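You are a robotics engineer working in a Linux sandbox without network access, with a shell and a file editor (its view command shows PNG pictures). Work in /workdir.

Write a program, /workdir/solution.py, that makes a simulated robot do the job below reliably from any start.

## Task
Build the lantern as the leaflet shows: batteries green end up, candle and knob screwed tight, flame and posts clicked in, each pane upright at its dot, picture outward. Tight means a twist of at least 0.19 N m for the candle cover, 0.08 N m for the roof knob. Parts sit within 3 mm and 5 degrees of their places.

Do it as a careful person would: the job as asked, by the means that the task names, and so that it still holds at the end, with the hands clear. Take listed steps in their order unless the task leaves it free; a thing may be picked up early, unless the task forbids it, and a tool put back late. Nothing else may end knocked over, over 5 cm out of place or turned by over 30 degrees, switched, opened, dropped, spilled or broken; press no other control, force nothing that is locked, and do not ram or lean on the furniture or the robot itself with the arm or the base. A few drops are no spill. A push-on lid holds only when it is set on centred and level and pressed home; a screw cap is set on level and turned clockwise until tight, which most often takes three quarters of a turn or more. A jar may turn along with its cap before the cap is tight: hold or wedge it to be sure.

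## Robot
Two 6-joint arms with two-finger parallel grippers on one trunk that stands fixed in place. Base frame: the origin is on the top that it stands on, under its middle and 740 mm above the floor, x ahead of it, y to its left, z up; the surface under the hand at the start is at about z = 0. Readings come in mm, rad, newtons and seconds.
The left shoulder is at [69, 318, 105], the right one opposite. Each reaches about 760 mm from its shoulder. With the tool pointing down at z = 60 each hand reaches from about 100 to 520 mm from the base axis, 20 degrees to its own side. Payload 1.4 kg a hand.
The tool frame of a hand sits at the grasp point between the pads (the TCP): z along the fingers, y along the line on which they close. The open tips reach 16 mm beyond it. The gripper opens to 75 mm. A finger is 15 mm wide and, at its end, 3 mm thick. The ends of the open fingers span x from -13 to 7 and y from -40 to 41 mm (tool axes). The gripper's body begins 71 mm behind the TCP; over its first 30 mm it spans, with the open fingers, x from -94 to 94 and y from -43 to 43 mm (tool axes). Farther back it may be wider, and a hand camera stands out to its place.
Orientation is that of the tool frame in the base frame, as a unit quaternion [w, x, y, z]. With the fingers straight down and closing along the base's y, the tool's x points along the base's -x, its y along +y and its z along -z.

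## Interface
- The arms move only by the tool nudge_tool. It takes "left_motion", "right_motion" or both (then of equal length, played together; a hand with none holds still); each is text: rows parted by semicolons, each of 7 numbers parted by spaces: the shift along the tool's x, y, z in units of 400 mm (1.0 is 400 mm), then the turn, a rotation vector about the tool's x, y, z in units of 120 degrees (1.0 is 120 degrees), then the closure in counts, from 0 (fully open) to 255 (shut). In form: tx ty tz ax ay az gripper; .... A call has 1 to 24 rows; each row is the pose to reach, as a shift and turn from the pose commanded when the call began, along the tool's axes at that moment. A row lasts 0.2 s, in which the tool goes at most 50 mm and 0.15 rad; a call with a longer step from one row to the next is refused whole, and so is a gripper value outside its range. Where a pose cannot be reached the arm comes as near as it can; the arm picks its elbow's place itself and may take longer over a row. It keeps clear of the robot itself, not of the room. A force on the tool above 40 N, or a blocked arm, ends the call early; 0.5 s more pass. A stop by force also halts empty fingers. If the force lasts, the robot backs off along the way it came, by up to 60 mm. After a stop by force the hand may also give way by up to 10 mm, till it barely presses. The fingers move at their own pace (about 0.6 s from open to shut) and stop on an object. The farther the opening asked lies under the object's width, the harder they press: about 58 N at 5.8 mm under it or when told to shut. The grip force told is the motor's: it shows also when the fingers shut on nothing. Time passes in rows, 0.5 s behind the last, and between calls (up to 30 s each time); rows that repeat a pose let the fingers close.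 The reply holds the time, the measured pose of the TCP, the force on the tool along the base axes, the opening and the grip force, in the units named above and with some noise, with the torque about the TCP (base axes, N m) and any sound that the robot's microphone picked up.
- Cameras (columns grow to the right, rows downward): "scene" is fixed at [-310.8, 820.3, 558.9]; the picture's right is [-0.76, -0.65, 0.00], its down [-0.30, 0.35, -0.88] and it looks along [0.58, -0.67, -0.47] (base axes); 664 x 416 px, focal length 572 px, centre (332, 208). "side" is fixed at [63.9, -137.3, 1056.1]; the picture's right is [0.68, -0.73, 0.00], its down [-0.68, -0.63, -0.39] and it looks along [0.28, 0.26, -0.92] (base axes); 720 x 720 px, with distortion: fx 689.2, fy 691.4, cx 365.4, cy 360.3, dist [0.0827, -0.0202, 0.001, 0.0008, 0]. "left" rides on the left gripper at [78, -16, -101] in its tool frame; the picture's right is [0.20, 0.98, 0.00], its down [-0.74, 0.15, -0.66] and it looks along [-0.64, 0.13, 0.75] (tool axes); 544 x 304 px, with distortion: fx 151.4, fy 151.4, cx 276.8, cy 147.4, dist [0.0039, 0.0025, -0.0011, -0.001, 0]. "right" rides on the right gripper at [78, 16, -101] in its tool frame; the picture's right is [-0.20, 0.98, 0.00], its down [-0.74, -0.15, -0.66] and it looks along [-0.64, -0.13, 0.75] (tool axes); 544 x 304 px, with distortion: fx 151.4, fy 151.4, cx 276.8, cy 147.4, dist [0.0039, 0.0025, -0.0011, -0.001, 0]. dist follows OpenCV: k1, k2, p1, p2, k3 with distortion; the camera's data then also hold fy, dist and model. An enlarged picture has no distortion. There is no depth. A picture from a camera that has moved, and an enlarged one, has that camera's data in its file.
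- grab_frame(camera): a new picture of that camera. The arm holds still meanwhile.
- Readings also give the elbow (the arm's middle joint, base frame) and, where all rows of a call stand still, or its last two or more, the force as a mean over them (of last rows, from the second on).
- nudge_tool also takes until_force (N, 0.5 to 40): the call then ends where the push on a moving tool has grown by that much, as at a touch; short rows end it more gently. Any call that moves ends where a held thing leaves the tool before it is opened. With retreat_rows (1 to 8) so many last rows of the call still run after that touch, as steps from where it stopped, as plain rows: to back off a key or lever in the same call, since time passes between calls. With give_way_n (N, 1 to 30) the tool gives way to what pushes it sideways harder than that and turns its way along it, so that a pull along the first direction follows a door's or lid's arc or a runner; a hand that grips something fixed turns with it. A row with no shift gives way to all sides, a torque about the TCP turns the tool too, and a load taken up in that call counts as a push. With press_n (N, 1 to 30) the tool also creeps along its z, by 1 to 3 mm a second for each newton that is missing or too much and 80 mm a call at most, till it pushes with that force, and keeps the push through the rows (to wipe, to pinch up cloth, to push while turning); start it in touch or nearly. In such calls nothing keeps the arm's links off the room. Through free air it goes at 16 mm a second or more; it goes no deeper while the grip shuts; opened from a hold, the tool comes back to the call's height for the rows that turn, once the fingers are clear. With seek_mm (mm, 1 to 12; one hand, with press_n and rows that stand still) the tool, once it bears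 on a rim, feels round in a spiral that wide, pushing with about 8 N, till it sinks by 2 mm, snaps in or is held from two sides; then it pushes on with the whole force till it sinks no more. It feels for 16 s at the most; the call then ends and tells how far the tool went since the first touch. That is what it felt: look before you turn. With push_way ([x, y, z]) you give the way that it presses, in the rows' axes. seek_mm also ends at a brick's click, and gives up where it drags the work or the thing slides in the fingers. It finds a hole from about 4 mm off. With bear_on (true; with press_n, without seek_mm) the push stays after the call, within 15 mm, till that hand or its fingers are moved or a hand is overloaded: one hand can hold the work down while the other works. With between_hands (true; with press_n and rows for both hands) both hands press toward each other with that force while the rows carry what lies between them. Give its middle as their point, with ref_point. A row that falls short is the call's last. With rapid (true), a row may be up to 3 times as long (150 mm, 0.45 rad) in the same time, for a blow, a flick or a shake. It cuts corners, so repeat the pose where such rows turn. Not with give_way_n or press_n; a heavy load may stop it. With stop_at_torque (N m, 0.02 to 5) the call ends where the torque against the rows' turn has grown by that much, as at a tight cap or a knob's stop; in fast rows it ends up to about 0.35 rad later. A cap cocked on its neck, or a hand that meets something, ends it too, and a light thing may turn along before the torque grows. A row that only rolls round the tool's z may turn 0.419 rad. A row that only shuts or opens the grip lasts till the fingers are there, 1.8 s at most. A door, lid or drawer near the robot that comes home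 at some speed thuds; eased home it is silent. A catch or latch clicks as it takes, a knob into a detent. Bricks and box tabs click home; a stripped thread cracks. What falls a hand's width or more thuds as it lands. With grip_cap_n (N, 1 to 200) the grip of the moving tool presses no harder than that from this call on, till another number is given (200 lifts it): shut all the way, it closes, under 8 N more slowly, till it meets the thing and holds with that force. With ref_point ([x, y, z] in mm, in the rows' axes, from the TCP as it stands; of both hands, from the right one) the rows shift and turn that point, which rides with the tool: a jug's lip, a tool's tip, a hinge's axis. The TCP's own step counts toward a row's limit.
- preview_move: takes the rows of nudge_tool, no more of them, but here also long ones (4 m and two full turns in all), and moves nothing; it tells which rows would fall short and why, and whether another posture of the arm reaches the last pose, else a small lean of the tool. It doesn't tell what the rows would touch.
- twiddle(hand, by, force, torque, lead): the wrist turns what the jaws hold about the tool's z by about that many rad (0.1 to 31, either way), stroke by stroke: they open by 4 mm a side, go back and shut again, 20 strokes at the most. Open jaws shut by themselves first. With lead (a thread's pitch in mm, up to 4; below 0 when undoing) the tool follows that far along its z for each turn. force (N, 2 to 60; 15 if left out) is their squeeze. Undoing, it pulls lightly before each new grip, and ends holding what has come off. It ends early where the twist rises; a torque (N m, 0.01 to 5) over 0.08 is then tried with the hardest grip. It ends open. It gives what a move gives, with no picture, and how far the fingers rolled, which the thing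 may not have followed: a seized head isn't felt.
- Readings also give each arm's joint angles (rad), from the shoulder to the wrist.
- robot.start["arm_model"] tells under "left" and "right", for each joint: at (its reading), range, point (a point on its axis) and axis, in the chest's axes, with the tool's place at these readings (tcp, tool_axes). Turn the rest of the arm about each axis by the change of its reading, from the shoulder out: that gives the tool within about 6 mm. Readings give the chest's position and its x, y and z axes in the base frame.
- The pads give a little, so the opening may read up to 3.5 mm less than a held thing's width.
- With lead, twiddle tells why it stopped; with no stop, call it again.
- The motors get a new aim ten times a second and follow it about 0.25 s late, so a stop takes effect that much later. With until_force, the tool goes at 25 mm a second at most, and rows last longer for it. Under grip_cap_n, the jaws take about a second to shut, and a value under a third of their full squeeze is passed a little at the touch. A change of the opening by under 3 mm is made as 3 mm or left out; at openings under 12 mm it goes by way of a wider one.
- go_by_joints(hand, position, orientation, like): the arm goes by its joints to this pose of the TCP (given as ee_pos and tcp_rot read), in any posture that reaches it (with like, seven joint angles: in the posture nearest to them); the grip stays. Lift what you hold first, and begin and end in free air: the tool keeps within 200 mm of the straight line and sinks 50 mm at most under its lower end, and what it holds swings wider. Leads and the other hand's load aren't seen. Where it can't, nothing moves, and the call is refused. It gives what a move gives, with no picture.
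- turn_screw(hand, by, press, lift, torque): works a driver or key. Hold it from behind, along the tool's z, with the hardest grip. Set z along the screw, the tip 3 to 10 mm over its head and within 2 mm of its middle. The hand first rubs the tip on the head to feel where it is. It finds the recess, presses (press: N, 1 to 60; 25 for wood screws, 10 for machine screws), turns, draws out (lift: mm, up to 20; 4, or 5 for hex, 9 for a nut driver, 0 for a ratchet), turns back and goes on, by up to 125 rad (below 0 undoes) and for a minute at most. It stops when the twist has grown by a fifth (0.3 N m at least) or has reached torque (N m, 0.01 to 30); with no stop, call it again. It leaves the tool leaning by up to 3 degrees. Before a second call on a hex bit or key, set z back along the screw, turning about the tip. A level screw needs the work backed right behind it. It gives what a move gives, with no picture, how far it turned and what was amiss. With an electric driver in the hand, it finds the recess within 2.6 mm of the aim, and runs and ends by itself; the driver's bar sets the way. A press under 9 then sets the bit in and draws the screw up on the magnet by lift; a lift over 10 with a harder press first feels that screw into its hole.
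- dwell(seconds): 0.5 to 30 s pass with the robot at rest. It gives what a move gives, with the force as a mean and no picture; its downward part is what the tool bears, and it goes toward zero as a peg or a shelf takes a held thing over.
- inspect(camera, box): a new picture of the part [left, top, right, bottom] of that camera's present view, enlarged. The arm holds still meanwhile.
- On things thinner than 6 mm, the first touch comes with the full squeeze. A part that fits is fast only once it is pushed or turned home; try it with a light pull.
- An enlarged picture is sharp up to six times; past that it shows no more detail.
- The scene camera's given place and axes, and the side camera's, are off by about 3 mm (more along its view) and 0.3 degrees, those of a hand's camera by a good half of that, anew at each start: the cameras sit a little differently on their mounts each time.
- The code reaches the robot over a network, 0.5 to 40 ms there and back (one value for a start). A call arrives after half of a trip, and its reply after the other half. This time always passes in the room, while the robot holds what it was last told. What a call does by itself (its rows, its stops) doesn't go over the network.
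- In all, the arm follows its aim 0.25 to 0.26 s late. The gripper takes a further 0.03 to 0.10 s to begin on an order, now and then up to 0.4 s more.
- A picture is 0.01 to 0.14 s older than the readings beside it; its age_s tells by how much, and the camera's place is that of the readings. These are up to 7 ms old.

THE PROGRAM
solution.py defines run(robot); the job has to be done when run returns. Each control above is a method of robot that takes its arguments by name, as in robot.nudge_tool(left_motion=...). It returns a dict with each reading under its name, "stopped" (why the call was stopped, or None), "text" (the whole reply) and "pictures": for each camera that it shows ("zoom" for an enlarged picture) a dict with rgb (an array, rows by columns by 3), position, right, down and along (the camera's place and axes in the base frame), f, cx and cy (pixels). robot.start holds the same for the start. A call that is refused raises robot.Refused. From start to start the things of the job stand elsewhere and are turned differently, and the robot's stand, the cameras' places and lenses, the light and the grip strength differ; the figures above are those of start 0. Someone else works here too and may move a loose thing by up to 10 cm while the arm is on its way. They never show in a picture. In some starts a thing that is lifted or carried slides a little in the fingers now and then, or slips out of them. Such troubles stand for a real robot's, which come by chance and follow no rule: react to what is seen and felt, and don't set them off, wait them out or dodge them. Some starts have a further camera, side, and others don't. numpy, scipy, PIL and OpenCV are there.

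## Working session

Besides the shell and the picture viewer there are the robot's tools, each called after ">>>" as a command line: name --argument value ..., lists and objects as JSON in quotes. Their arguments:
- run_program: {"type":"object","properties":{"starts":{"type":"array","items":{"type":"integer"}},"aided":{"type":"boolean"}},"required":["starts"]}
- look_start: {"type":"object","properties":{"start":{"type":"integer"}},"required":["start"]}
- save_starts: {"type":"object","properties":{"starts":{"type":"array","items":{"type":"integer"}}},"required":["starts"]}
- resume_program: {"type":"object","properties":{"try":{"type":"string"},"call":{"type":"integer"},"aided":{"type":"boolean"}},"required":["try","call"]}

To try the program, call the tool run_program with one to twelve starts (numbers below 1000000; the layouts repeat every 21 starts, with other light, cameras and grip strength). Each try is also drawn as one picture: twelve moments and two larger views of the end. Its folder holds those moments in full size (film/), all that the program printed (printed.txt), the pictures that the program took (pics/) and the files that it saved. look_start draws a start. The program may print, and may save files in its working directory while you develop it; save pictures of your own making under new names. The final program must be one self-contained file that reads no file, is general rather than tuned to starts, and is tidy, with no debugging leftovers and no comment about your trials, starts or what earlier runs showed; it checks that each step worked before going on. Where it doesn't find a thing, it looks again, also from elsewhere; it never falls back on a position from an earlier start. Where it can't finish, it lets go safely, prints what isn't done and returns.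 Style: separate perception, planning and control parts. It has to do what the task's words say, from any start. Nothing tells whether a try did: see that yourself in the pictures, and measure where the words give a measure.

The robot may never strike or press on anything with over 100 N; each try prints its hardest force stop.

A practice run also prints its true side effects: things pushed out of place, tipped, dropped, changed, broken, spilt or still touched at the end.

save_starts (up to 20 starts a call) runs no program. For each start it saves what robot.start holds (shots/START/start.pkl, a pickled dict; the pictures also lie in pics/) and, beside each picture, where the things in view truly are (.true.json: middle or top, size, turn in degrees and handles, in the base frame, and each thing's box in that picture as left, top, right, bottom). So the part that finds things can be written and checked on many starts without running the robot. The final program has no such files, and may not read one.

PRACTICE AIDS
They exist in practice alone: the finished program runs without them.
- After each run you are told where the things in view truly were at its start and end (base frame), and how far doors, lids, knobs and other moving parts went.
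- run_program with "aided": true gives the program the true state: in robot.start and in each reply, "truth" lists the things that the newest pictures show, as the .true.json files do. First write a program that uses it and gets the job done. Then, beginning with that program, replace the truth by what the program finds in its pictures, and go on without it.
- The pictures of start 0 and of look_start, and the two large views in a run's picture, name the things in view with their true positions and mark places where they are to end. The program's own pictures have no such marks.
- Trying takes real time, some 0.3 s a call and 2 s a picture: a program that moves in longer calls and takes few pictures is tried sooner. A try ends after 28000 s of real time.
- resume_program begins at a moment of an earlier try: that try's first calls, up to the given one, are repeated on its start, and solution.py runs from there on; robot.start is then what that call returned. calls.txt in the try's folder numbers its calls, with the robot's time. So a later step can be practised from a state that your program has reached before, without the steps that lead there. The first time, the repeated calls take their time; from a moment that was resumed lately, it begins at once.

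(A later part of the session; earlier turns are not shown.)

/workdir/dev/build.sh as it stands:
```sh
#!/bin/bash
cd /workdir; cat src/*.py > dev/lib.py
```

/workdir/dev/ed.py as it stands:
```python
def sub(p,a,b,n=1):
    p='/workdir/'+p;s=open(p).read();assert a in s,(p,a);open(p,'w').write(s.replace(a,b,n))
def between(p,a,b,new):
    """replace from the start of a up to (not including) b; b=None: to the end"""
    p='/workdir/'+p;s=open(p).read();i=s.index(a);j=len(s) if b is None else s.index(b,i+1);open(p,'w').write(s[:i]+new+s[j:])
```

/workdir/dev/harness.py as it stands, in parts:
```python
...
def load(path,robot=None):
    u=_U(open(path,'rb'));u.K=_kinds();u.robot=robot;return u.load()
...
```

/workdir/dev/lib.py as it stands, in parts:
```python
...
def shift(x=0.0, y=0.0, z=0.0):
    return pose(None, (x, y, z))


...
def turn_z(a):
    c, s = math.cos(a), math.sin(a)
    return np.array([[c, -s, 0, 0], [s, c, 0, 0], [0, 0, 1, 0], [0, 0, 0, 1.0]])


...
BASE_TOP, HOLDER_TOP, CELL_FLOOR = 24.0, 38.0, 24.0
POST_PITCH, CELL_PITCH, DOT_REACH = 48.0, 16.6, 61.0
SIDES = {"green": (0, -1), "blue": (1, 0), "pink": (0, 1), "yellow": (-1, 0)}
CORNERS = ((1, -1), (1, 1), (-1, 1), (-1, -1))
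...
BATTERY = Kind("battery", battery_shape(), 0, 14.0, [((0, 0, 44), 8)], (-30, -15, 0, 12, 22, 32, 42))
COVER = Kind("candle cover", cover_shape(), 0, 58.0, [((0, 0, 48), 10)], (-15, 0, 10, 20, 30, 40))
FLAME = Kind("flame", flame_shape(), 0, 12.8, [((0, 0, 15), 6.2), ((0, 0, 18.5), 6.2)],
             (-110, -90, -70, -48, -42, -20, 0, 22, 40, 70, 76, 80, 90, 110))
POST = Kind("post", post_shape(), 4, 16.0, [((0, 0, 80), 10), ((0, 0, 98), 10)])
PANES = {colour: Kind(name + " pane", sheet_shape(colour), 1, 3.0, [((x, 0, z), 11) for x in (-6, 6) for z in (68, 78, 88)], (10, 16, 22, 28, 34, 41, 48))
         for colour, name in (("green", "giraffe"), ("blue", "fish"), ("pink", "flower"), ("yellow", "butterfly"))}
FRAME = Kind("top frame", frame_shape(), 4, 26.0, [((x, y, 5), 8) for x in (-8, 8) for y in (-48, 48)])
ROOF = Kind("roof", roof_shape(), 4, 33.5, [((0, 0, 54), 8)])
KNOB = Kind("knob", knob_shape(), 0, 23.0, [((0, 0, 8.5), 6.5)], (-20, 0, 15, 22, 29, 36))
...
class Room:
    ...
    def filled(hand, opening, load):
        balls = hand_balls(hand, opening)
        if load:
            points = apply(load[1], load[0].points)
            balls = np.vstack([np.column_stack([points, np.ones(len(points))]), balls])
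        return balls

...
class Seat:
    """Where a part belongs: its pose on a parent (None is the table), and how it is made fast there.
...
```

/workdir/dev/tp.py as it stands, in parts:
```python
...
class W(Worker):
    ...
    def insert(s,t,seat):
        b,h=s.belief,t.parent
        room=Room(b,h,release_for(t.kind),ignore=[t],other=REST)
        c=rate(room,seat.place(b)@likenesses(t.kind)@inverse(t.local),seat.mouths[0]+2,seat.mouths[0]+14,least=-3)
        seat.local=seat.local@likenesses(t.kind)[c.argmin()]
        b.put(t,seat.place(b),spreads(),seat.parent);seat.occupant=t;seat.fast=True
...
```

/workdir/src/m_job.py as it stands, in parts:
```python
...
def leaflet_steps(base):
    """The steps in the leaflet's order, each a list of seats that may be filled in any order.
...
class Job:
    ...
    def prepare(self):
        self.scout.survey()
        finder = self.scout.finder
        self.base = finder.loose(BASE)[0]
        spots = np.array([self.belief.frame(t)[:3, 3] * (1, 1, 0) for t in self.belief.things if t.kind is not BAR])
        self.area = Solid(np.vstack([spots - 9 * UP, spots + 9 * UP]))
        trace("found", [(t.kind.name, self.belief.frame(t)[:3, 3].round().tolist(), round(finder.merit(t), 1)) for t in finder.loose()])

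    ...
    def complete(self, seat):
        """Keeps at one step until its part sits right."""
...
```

View /workdir/view/a.jpg

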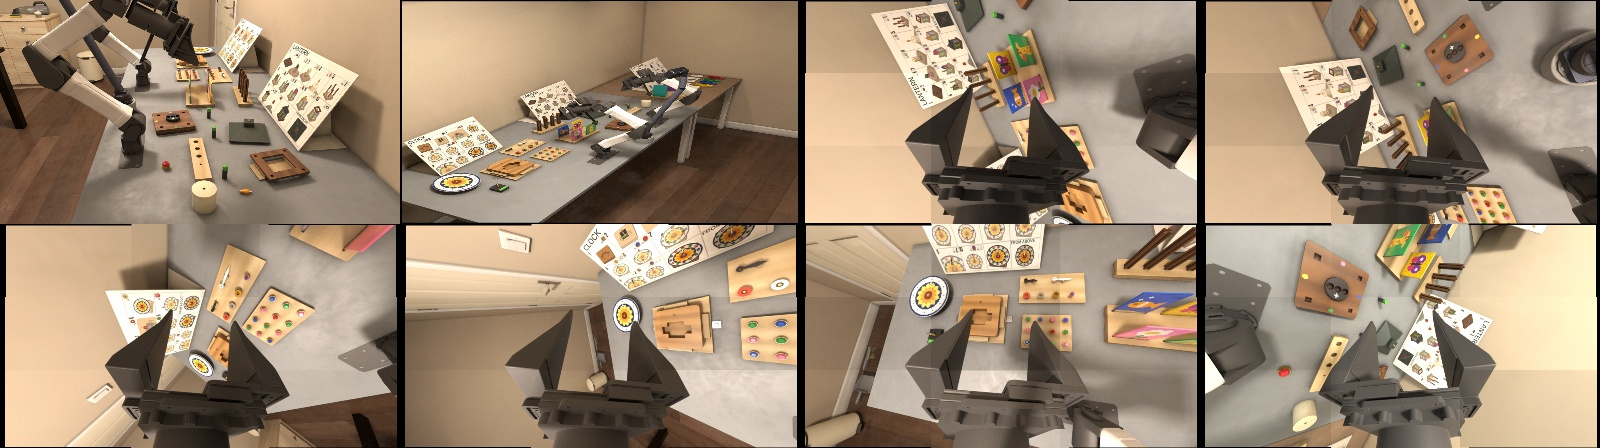

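```bash
cd /workdir && ls runs/003_start1/pics | head -20; ls runs/004_start1/pics | head; cat > /tmp/lf2.py <<'EOF'
import pickle,cv2,numpy as np
ims=pickle.load(open('/tmp/ims.pkl','rb'));im=ims[0];k=1263/400
src=np.float32([(289,40),(360,66),(305,150),(256,106)])*np.float32([k,791/224])
H=cv2.getPerspectiveTransform(src,np.float32([(0,0),(1100,0),(1100,780),(0,780)]))
cv2.imwrite('/workdir/view/a.jpg',cv2.warpPerspective(np.ascontiguousarray(im),H,(1100,780),flags=cv2.INTER_CUBIC))
EOF
python3 /tmp/lf2.py
```

```text
000_left.json
000_left.png
000_right.json
000_right.png
000_scene.json
000_scene.png
000_side.json
000_side.png
001_zoom.json
001_zoom.png
000_left.json
000_left.png
000_right.json
000_right.png
000_scene.json
000_scene.png
000_side.json
000_side.png
001_zoom.json
001_zoom.png
```

View /workdir/view/a.jpg

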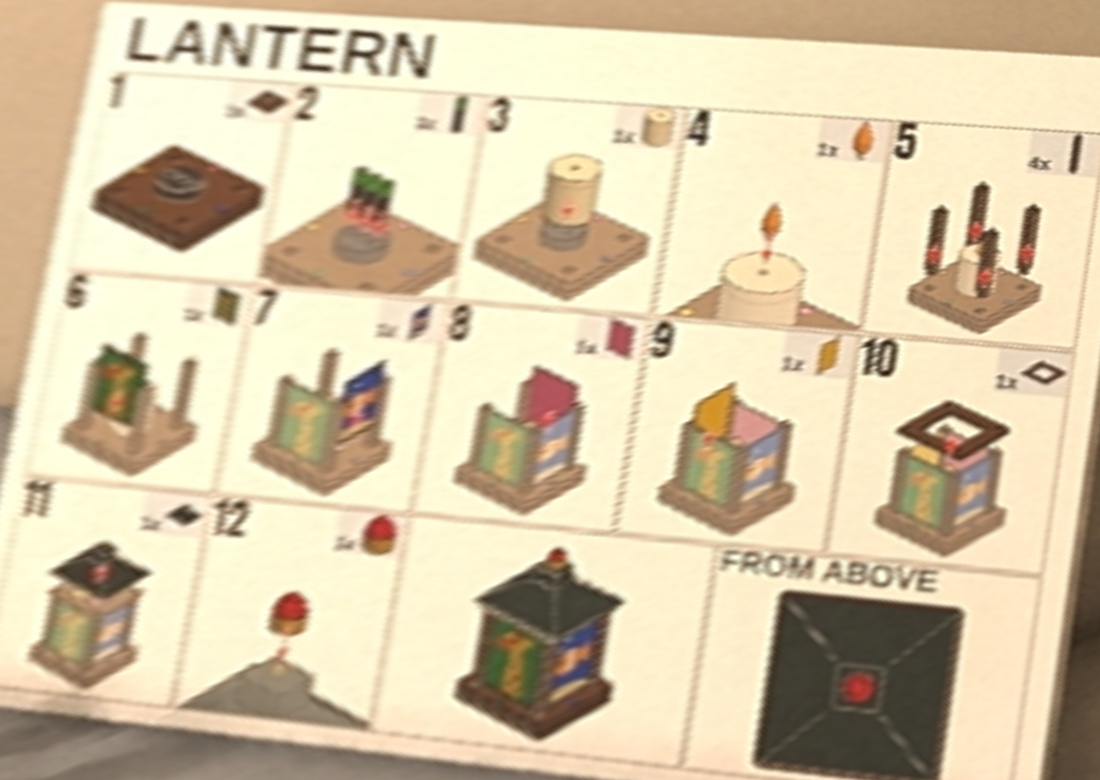

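```bash
cd /workdir && cat > /tmp/e7.py <<'EOF'
import sys;sys.path.insert(0,'/workdir/dev')
from ed import *
between('src/m_job.py','def leaflet_steps','class Job','''def leaflet_steps(base):
    """The seats in the order of the leaflet's steps. A seat is made up once the earlier ones are filled."""
    for name, x in (("middle", 0), ("second", -1), ("third", 1)):
        yield Seat(BATTERY, base, shift(x * CELL_PITCH, 0, CELL_FLOOR), (14,), 0.6, [base], name=f"{name} battery")
    cover = Seat(COVER, base, shift(0, 0, BASE_TOP), (51, 14), 1.0, [base], twist=0.38, pitch=3.0)
    yield cover
    yield Seat(FLAME, cover.occupant, shift(0, 0, 55), (7,), 0.5, [cover.occupant, base], clicks=True)
    marks = [base]
    for k, (x, y) in enumerate(CORNERS):
        post = Seat(POST, base, shift(x * POST_PITCH, y * POST_PITCH, BASE_TOP), (12,), 0.9, [base], clicks=True, name=f"post {k + 1}")
        yield post
        marks.append(post.occupant)
    for k, colour in enumerate(SIDES):
        yield Seat(PANES[colour], base, turn_z(k * math.pi / 2) @ shift(0, -POST_PITCH, BASE_TOP), (110,), 1.5, marks)
    frame = Seat(FRAME, base, shift(0, 0, 134), (7,), 1.1, marks)
    yield frame
    roof = Seat(ROOF, frame.occupant, shift(0, 0, 1.5), (6.5,), 1.4, [frame.occupant, base])
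    yield roof
    yield Seat(KNOB, roof.occupant, shift(0, 0, 62.2), (7.5,), 0.6, [roof.occupant], twist=0.2, pitch=0.95)


''')
between('src/m_job.py','        for seats in leaflet_steps','    def prepare(','''        for seat in leaflet_steps(self.base):
            self.doing = seat.name
            self.complete(seat)

''')
EOF
python3 /tmp/e7.py && dev/build.sh && cd /tmp/w && OMP_NUM_THREADS=1 python3 /workdir/dev/tp.py 2>&1 | sort -n -k3 | sed 's/ pos[LR]0\.[0-9]//g; s/SLIDE//g; s/mid.*can[LR]0.[0-9]//' | cut -c1-230; cd /workdir; dev/ls runs/033_start141 700 | tail -13;  dev/ls runs/033_start146 500 | sed -n '1,9p'
```

```text
105 L 0 cpu6  flaL5.1 (3,105) girL0.2 (0,90) fisL0.2 (0,90) floL0.1 (30,90) butL1.9 topR0.1 rooL0.5 knoL3.8
1 L 1 cpu5  flaL6.0 (0,15) girL6.8 (4,90) fisL0.5 (0,90) floL0.5 (0,90) butL0.9 topR0.3 rooL0.6 knoR8.8 STOP knoL4.2
107 L 2 cpu9  flaR10.5 STOP flaR4.0 (6,90) girL0.4 (0,90) fisL0.3 (0,90) floL0.3 (0,90) butL0.8 topR0.2 rooL0.5 knoL4.0
108 L 3 cpu4  flaL5.2 girL2.4 (15,90) fisL0.3 (0,90) floL0.3 (0,60) butL1.3 topL0.3 rooL0.5 knoL3.8
109 L 4 cpu4  flaR4.5 girL0.3 (40,30) fisL0.8 (68,120) floL0.3 (0,90) butL0.2 topR0.2 rooR0.5 knoR3.8
110 L 5 cpu4  flaL4.7 (4,75) girL0.6 (0,105) fisL0.2 (0,90) floL0.2 (0,105) butL0.3 topL0.2 rooL0.5 knoL4.4
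111 L 6 cpu7  flaR4.5 (1,75) girL1.9 (0,90) fisL0.3 (0,45) floL0.3 (0,105) butL0.3 topR0.2 rooL0.8 knoL3.9
112 L 7 cpu6  flaR4.4 (26,90) girL0.3 (0,90) fisL0.2 (0,90) floL0.2 (0,90) butL0.3 topL0.1 rooL0.7 !!Trouble('no knob is left')
113 L 8 cpu5  flaR19.5 STOP flaR4.7 (24,120) girL0.7 (0,90) fisL0.8 (0,135) floR0.2 (0,90) butR0.2 topR0.1 rooR0.5 knoR3.8
114 L 9 cpu8  flaR10.5 STOP flaL4.4 (18,75) girL1.0 (0,90) fisL0.6 (0,150) floR0.2 (0,75) butR0.3 topR0.1 rooR0.5 knoR4.0
115 L 10 cpu4  flaR12.0 STOP flaR4.3 girL0.3 (9,120) fisL1.0 (0,60) floL1.4 butR0.4 topR0.1 rooL0.5 knoR3.8
116 L 11 cpu4  flaL10.7 STOP flaL4.6 (40,60) girL0.7 (0,60) fisL0.3 (0,90) floL0.3 butL1.6 topR0.2 rooL0.6 knoL3.6
117 L 12 cpu8  flaR11.7 STOP flaR4.0 (30,120) girL1.9 (0,105) fisL0.3 (0,60) floL0.3 (0,45) butL1.3 topR0.2 rooL0.5 knoL3.8
118 L 13 cpu6  flaL10.6 STOP flaR4.3 (10,45) girL1.0 (0,105) fisL0.5 (0,75) floL0.4 (0,75) butL1.4 topL0.1 rooL0.5 knoL4.1
119 L 14 cpu5  flaL5.8 (14,105) girL1.7 (0,105) fisL0.6 (0,75) floL0.5 (0,90) butL1.4 topR0.2 rooL0.9 knoL4.2
120 L 15 cpu4  flaR4.5 girL0.6 (8,60) fisL1.0 (0,90) floL1.6 (0,90) butL0.5 topR0.1 rooR0.6 knoR3.8
121 L 16 cpu9  flaR10.4 STOP flaR4.2 (22,90) girL0.3 (0,90) fisL0.3 (0,90) floL0.2 (0,90) butL1.3 topL0.2 rooL0.5 knoL3.9
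122 L 17 cpu5  flaR4.9 girR2.3 (16,0) fisL2.0 (0,135) floR0.2 (0,45) butL2.0 topR0.1 rooR0.5 knoR3.6
123 L 18 cpu6  flaL5.6 (22,60) girL0.7 (0,105) fisL1.7 (0,90) floL1.4 (0,60) butL1.1 topR0.2 rooL0.6 knoR3.9
124 L 19 cpu5  flaR2.8 girL0.3 (3,105) fisL0.6 (0,60) floL0.7 (0,45) butL0.4 topR0.1 rooR0.5 knoR3.7
125 L 20 cpu9  flaL10.1 STOP flaR4.0 girL2.5 (17,120) fisL0.4 floL2.3 butL0.5 topR0.3 rooL0.6 knoR8.2 STOP knoL3.6
 plan post 1 [('pick', 0.2)] ['left' '32'] aim [2.09 4.61] aim [1.34 3.68] aim [0.73 5.55] down 0 [0.12 -5.3] push 12 [0.53 1.36] push 20 [0.69 1.19] push 27 [0.61 0.07] True DONE post 1 [0.16 0.58]=== t375 c489 post 1
 plan post 2 [('pick', 0.3)] ['right' '32'] aim [2.26 5.82] aim [1.12 3.05] aim [1.17 2.82] down 0 [1.83 -0.7] aim [1.07 2.9] aim [0.69 2.88] down 0 [0.51 -1.62] down 4 [1.08 -6.98] push 12 [0.64 0.56] True DONE post 2 [0.18 0.26]=== t415 c539 post 2
 plan post 3 [('pick', 0.2)] ['left' '32'] aim [1.53 2.49] aim [0.34 3.65] down 0 [0.36 -2.13] down 4 [0.94 -8.47] push 12 [0.49 0.38] True DONE post 3 [0.26 0.51]=== t445 c576 post 3
 plan post 4 [('pick', 0.2)] ['left' '22'] aim [1.3 4.8] aim [1.14 2.24] aim [0.72 2.26] down 0 [0.26 -3.28] push 12 [0.66 0.44] True DONE post 4 [0.16 0.22]=== t474 c614 post 4
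 plan giraffe pane [('pick', 0.2)] ['right' '28'] aim [0.64 3.9] down 0 [0.9 -4.52] lower [0.45 77.86] lower [0.18 48.57] lower [0.26 20.59] push 3 [0.13 0.42] DONE giraffe pane [0.61 -0.13]=== t512 c655 giraffe pane
 plan butterfly pane [('slide', 1.8), ('pick', inf)] slid [0.78 0.04] plan butterfly pane [('pick', 0.5)] ['right' '28'] aim [0.71 6.49] down 0 [0.51 -4.21] lower [0.7 77.74] lower [0.62 50.37] lower [0.43 24.93] push 3 [0.43 0.63] DONE butterfly pane [0.11 0.14]=== t565 c712 butterfly pane
 plan fish pane [('slide', 2.6), ('pick', inf)] slid [1.43 0.04] plan fish pane [('pick', 1.5)] ['left' '34'] aim [1.26 1.54] down 0 [0.75 -3.02] lower [0.69 78.23] lower [0.79 51.06] lower [0.95 23.07] push 3 [0.46 -0.09] DONE fish pane [0.24 -0.5]=== t629 c769 fish pane
 plan flower pane [('slide', 2.2), ('pick', 5.3)] slid [1.4 0.02] plan flower pane [('pick', 1.4)] ['left' '28'] aim [3.6 -0.2] aim [2.04 5.11] aim [1.33 1.72] down 0 [1.05 -3.75] lower [0.5 76.64] lower [0.38 49.17] lower [0.13 20.44] push 3 [1.64 0.45] DONE flower pane [0.2 0.19]=== t686 c832 flower pane
 plan top frame [('pick', 0.1)] ['right' '22'] aim [0.68 3.87] down 0 [0.42 -4.35] push 3 [0.62 -0.1] DONE top frame [0.25 -0.17]=== t716 c864 top frame
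 plan roof [('pick', 0.7)] ['right' '32'] aim [4.91 0.12] aim [1.1 2.37] down 0 [0.94 -2.59] push 3 [1.14 0.36] DONE roof [0.5 0.07]=== t749 c899 roof
 plan knob [('pick', 3.9)] ['right' '29'] aim [0.98 3.15] aim [0.68 3.52] down 0 [0.95 0.81] down 4 [0.86 0.88] down 8 [0.86 0.81] aim [3.49 3.39] aim [5.36 2.51] aim [2.73 2.3] aim [2.45 2.19] down 0 [0.46 -1.36] screw [0.9 0.9 0.07 6.05] screw [1.9 1.9 0.1 5.72] screw [1.9 1.9 0.02 5.38] screw [1.9 1.9 0.09 4.98] screw [1.9 1.9 0.09 4.62] screw [1.9 1.9 0.12 4.38] screw [1.9 1.9 0.06 3.58] screw [1.9 1.9 0.11 3.79] screw [1.9 1.9 0.08 3.31] screw [1.9 1.9 0.08 3.06] screw [1.9 1.9 0.07 2.83] screw [1.9 1.9 0.07 2.66] screw [2. 2. 0.07 2.16] screw [2. 2. 0.08 1.93] screw [2. 2. 0.08 1.66] screw [2. 2. 0.06 1.39] screw [1.8 1.8 0.09 1.01] screw [0.2 0.19 0.06 1.05] screw [0.6 0.59 0.1 1.03] 
=== END t1071 c1188

 plan middle battery [('pick', 0.1)] ['left' '12'] aim [1.39 5.02] aim [1.51 1.39] aim [0.81 2.37] down 0 [0.65 -2.69] push 3 [0.15 0.09] DONE middle battery [0.21 -0.37]=== t94 c157 middle battery
 plan second battery [('pick', 0.6)] ['left' '0'] aim [0.58 6.06] down 0 [0.56 -4.59] push 3 [0.43 1.18] DONE second battery [0.17 -0.4]=== t123 c189 second battery
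 plan third battery [('pick', 0.5)] ['right' '42'] aim [2.31 6.04] aim [0.53 1.55] down 0 [1.76 -0.34] aim [1.78 1.48] aim [1.5 3.33] aim [1.08 3.1] aim [1.09 3.33] down 0 [0.79 -0.66] jolted base 0.54 0.87 down 4 [0.63 -13.89] push 3 [0.3 -0.12] DONE third battery [0.24 -0.34]=== t160 c242 third battery
 plan candle cover [('pick', 0.2)] ['left' '20'] aim [1.18 4.47] aim [0.36 3.77] down 0 [1. -5.59] aim [0.68 5.72] down 0 [0.74 -5.78] screw [1.8 1.77 0.14 4.15] screw [2.9 2.83 0.06 2.71] screw [0.7 0.68 0.08 2.5] screw [1.2 1.15 0.08 1.88] screw [0.5 0.48 0.09 1.68] screw [0.5 0.49 0.1 1.43] screw [0.5 0.49 0.13 1.19] screw [0.5 0.48 0.13 0.99] screw [0.4 0.39 0.03 0.83] screw [0.5 0.35 0.24 0.58] screw [0.2 0.17 0.35 0.49] screw [0.2 0.14 0.46 0.42] screw [0.2 -0. 0.6 0.35] DONE candle cover 
 plan flame [('shift_over', 10.1), ('pick', inf), ('slide', inf)] ['left' '90'] plan flame [('pick', 4.0), ('slide', 4.5), ('shift_over', 9.8)] ['right' '80'] aim [2.74 8.71] aim [0.96 2.25] aim [0.98 2.23] aim [0.7 3.38] down 0 [0.05 0.81] down 4 [0.07 -1.01] push 12 [0.2 4.21] push 20 [0.41 0.33] True DONE flame [0.1 0.43]=== t327 c411 flame
 plan post 1 [('pick', 0.1)] ['left' '12'] aim [0.89 4.95] down 0 [0.2 -3.97] push 12 [0.4 1.33] push 20 [0.41 0.32] True DONE post 1 [0.15 0.25]=== t360 c447 post 1
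 plan post 2 [('pick', 0.1)] ['left' '12'] jolted post 0.38 0.70 aim [1.81 4.82] aim [2.12 3.55] aim [1.16 2.36] down 0 [0.36 -5.03] push 12 [0.31 1.42] push 20 [0.09 0.27] True DONE post 2 [0.09 0.27]=== t393 c488 post 2
 plan post 3 [('pick', 0.1)] ['left' '12'] aim [1.3 4.72] aim [0.79 2.76] down 0 [1.72 -1.58] aim [2.18 2.97] aim [1.17 3.99] aim [1.21 3.41] aim [0.84 3.84] down 0 [3.13 -0.83] aim [0.4 6.08] down 0 [0.49 -4.31] push 12 [0.35 1.25] push 20 [0.08 0.18] True DONE post 3 [0.1 0.12]=== t432 c548 post 3
 plan post 4 [('pick', 0.1)] ['left' '12'] aim [2.44 4.23] aim [1.91 3.08] aim [0.46 2.46] down 0 [0.23 -4.47] push 12 [0.43 1.6] push 20 [0.09 0.41] True DONE post 4 [0.23 0.12]=== t465 c590 post 4
```

```bash
cd /workdir; ls; wc -l src/*.py dev/*.py; cat dev/build.sh; cat dev/whole.py
```

```text
dev
pics
runs
shots
solution.py
src
start0
view
   161 src/a_geometry.py
   183 src/b_shape.py
   119 src/c_parts.py
   159 src/d_robot.py
   227 src/e_fit.py
   226 src/f_belief.py
   151 src/g_eyes.py
   350 src/h_find.py
   432 src/i_plan.py
   179 src/j_control.py
   424 src/k_skills.py
   111 src/l_scout.py
   158 src/m_job.py
    40 dev/aided.py
    16 dev/cal1.py
    25 dev/cal2.py
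    28 dev/cal3.py
    32 dev/cal4.py
    30 dev/cal5.py
    11 dev/draw.py
     5 dev/ed.py
    76 dev/exp_batt.py
    66 dev/exp_cover.py
    21 dev/exp_fric.py
    19 dev/exp_fric2.py
    41 dev/exp_job.py
    72 dev/exp_screw.py
    19 dev/exp_self.py
    18 dev/exp_survey.py
    18 dev/fa.py
     7 dev/fb.py
    17 dev/fr.py
     8 dev/grip1.py
    71 dev/harness.py
    37 dev/k0.py
  2880 dev/lib.py
    12 dev/prof.py
     7 dev/pv.py
    29 dev/reach.py
    30 dev/refine.py
    31 dev/scene.py
    21 dev/shapes.py
    18 dev/sheet.py
    25 dev/sv.py
    16 dev/t1.py
    23 dev/t2.py
    11 dev/t3.py
    10 dev/t4.py
    18 dev/t5.py
    21 dev/t6.py
    13 dev/t7.py
    59 dev/tf.py
    26 dev/tg.py
    70 dev/tp.py
     7 dev/truth.py
    18 dev/vb.py
    21 dev/vz.py
    20 dev/whole.py
    26 dev/why.py
  6969 total
#!/bin/bash
cd /workdir; cat src/*.py > dev/lib.py
import sys,traceback,time;sys.path.insert(0,'/workdir/dev')
import lib,harness
from harness import log
_complete=lib.Job.complete
def complete(self,seat):
    _complete(self,seat);log(f'=== t{harness.Wrap.sim:.0f} c{harness.Wrap.calls} real{time.time()-harness.T0:.0f} cpu{time.process_time():.0f} {self.doing}')
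lib.Job.complete=complete
_mend=lib.Job.mend
def mend(self,trouble,seat):
    log(''.join(traceback.format_tb(trouble.__traceback__)).count('\n')*'' + ' < '.join(f'{f.name}:{f.lineno}' for f in traceback.extract_tb(trouble.__traceback__)[::-1]))
    try: harness.checkpoint((self.belief,seat),'trouble')
    except Exception as e: log('no checkpoint',e)
    _mend(self,trouble,seat)
lib.Job.mend=mend
def run(robot):
    robot=harness.Wrap(robot)
    try: lib.run(robot)
    except Exception:
        log(traceback.format_exc());raise
    log(f'=== END t{harness.Wrap.sim:.0f} c{harness.Wrap.calls} real{time.time()-harness.T0:.0f} cpu{time.process_time():.0f}')
```

```bash
cd /workdir; cat src/m_job.py
```

```text
# ============================================================================
# The job
# ============================================================================

def leaflet_steps(base):
    """The seats in the order of the leaflet's steps. A seat is made up once the earlier ones are filled."""
    for name, x in (("middle", 0), ("second", -1), ("third", 1)):
        yield Seat(BATTERY, base, shift(x * CELL_PITCH, 0, CELL_FLOOR), (14,), 0.6, [base], name=f"{name} battery")
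    cover = Seat(COVER, base, shift(0, 0, BASE_TOP), (51, 14), 1.0, [base], twist=0.38, pitch=3.0)
    yield cover
    yield Seat(FLAME, cover.occupant, shift(0, 0, 55), (7,), 0.5, [cover.occupant, base], clicks=True)
    marks = [base]
    for k, (x, y) in enumerate(CORNERS):
        post = Seat(POST, base, shift(x * POST_PITCH, y * POST_PITCH, BASE_TOP), (12,), 0.9, [base], clicks=True, name=f"post {k + 1}")
        yield post
        marks.append(post.occupant)
    for k, colour in enumerate(SIDES):
        yield Seat(PANES[colour], base, turn_z(k * math.pi / 2) @ shift(0, -POST_PITCH, BASE_TOP), (110,), 1.5, marks)
    frame = Seat(FRAME, base, shift(0, 0, 134), (7,), 1.1, marks)
    yield frame
    roof = Seat(ROOF, frame.occupant, shift(0, 0, 1.5), (6.5,), 1.4, [frame.occupant, base])
    yield roof
    yield Seat(KNOB, roof.occupant, shift(0, 0, 62.2), (7.5,), 0.6, [roof.occupant], twist=0.2, pitch=0.95)


class Job:
    """Works through the leaflet, one checked step after the other."""

    def __init__(self, robot):
        self.belief = Belief(robot.start)
        self.eyes, self.arms = Eyes(robot, self.belief), Arms(robot, self.belief)
        self.worker, self.scout = Worker(self.belief, self.eyes, self.arms), Scout(self.belief, self.eyes, self.arms)
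        self.base, self.area, self.doing = None, None, "finding the parts"

    def build(self):
        self.prepare()
        for seat in leaflet_steps(self.base):
            self.doing = seat.name
            self.complete(seat)

    def prepare(self):
        self.scout.survey()
        finder = self.scout.finder
        self.base = finder.loose(BASE)[0]
        spots = np.array([self.belief.frame(t)[:3, 3] * (1, 1, 0) for t in self.belief.things if t.kind is not BAR])
        self.area = Solid(np.vstack([spots - 9 * UP, spots + 9 * UP]))
        trace("found", [(t.kind.name, self.belief.frame(t)[:3, 3].round().tolist(), round(finder.merit(t), 1)) for t in finder.loose()])

    def in_hand(self):
        return self.belief.held("left") or self.belief.held("right")

    def complete(self, seat):
        """Keeps at one step until its part sits right."""
        troubles = []
        for _ in range(16):
            try:
                if troubles and not troubles[-1].mended:
                    self.mend(troubles[-1], seat)
                if seat.occupant and seat.fast and self.worker.seated(seat):
                    trace("DONE", self.doing, self.worker.offset(seat.occupant, seat))
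                    return self.belief.put(seat.occupant, seat.place(self.belief), spreads(0.25, 0.25, 0.004, 0.004), seat.parent)
                self.advance(seat)
            except Trouble as trouble:
                trace("TROUBLE", self.doing, repr(trouble))
                troubles.append(trouble)
                if len(troubles) > 7:
                    raise
        raise Trouble(f"the {seat.name} does not come to sit right")

    def options(self, seat):
        """The moves that lead toward filling an empty seat, the cheapest first: cost, skill and its arguments."""
        belief, worker, kind = self.belief, self.worker, seat.kind
        things = [t for t in belief.things if t.kind is kind and root_of(t) is not self.base]
        if not things:
            raise Trouble(f"no {kind.name} is left")
        (cost, hand, grip), thing = min(((plan_transfer(belief, t, seat), t) for t in things), key=lambda plan: plan[0][0])
        options = [(cost, worker.pick, (thing, hand, grip))]
        parts = belief.family(self.base)
        handles = [t for t in parts if t.kind is POST] or [t for t in parts if t.kind is COVER]
        if cost > 2.5 and handles and not any(t.kind is FRAME for t in parts):
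            cost, goal = plan_lantern(belief, self.base, thing, seat, self.area)
            options.append((cost, worker.slide, (self.base, handles, goal)))
        if options[0][0] > 4 and kind not in PANES.values() and thing.parent is None:
            cost, *stopover = plan_stopover(belief, thing, seat, self.area)
            options.append((cost + 2, worker.shift_over, (thing, *stopover)))
        return sorted(options, key=lambda option: option[0])

    def advance(self, seat):
        """Makes the next move toward filling a seat."""
        worker = self.worker
        if self.in_hand():
            return worker.insert(self.in_hand(), seat)
        if seat.occupant:
            thing, seat.fast = seat.occupant, False
            cost, hand, grip = plan_regrip(self.belief, thing)
            trace("again", seat.name, cost, worker.offset(thing, seat))
            if not np.isfinite(cost):
                raise Trouble(f"no grip on the {seat.name}")
            if worker.entered(seat):
                return worker.refit(thing, seat, hand, grip)
            worker.pick(thing, hand, grip)
            seat.occupant = None
            return None
        options = self.options(seat)
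        trace("plan", seat.name, [(o[1].__name__, round(float(o[0]), 1)) for o in options], *[(o[2][1], round(180 - tilt_of(o[2][2]) / DEG)) for o in options[:1] if o[1] != worker.slide])
        cost, skill, arguments = options[0]
        if not np.isfinite(cost):
            raise Trouble(f"no way to bring the {seat.name} to its seat")
        return skill(*arguments)

    def mend(self, trouble, seat):
        """Gets the hands clear after a trouble, and finds again what was lost in it."""
        belief, worker, thing = self.belief, self.worker, getattr(trouble, "thing", None)
        if isinstance(trouble, Dropped) and thing.parent in HANDS:
            aside, height = worker.offset(thing, seat)
            if aside < 5 and height < seat.mouths[0] + 8:
                worker.leave_in(thing, seat, 0)
            else:
                self.give_up(thing, seat)
        for hand in HANDS:
            worker.withdraw(hand)
        if thing and root_of(thing).parent in HANDS:
            worker.find_in_hand(thing)
        elif thing:
            self.scout.recover(root_of(thing))
            if thing.parent is not None and not self.scout.behold(thing):
                self.give_up(thing, seat)
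                self.scout.recover(thing)
        trouble.mended = True

    def give_up(self, thing, seat):
        """Takes in that a thing has fallen somewhere."""
        self.belief.put(thing, flattened(self.belief.frame(thing)), spreads(30, 0.2, 0.01, 1))
        thing.lost = True
        if seat.occupant is thing:
            seat.occupant, seat.fast = None, False

    def leave(self):
        """Puts down whatever is held and takes both hands clear."""
        for hand in HANDS:
            for move in (self.worker.withdraw, self.worker.unload, lambda h: self.arms.go(h, REST)):
                try:
                    move(hand)
                except Trouble:
                    pass


def run(robot):
    job = Job(robot)
    try:
        job.build()
    except (Trouble, robot.Refused) as trouble:
        print(f"Not done: {job.doing} and the steps after it ({trouble}).")
    else:
        print("The lantern is built.")
    job.leave()
```

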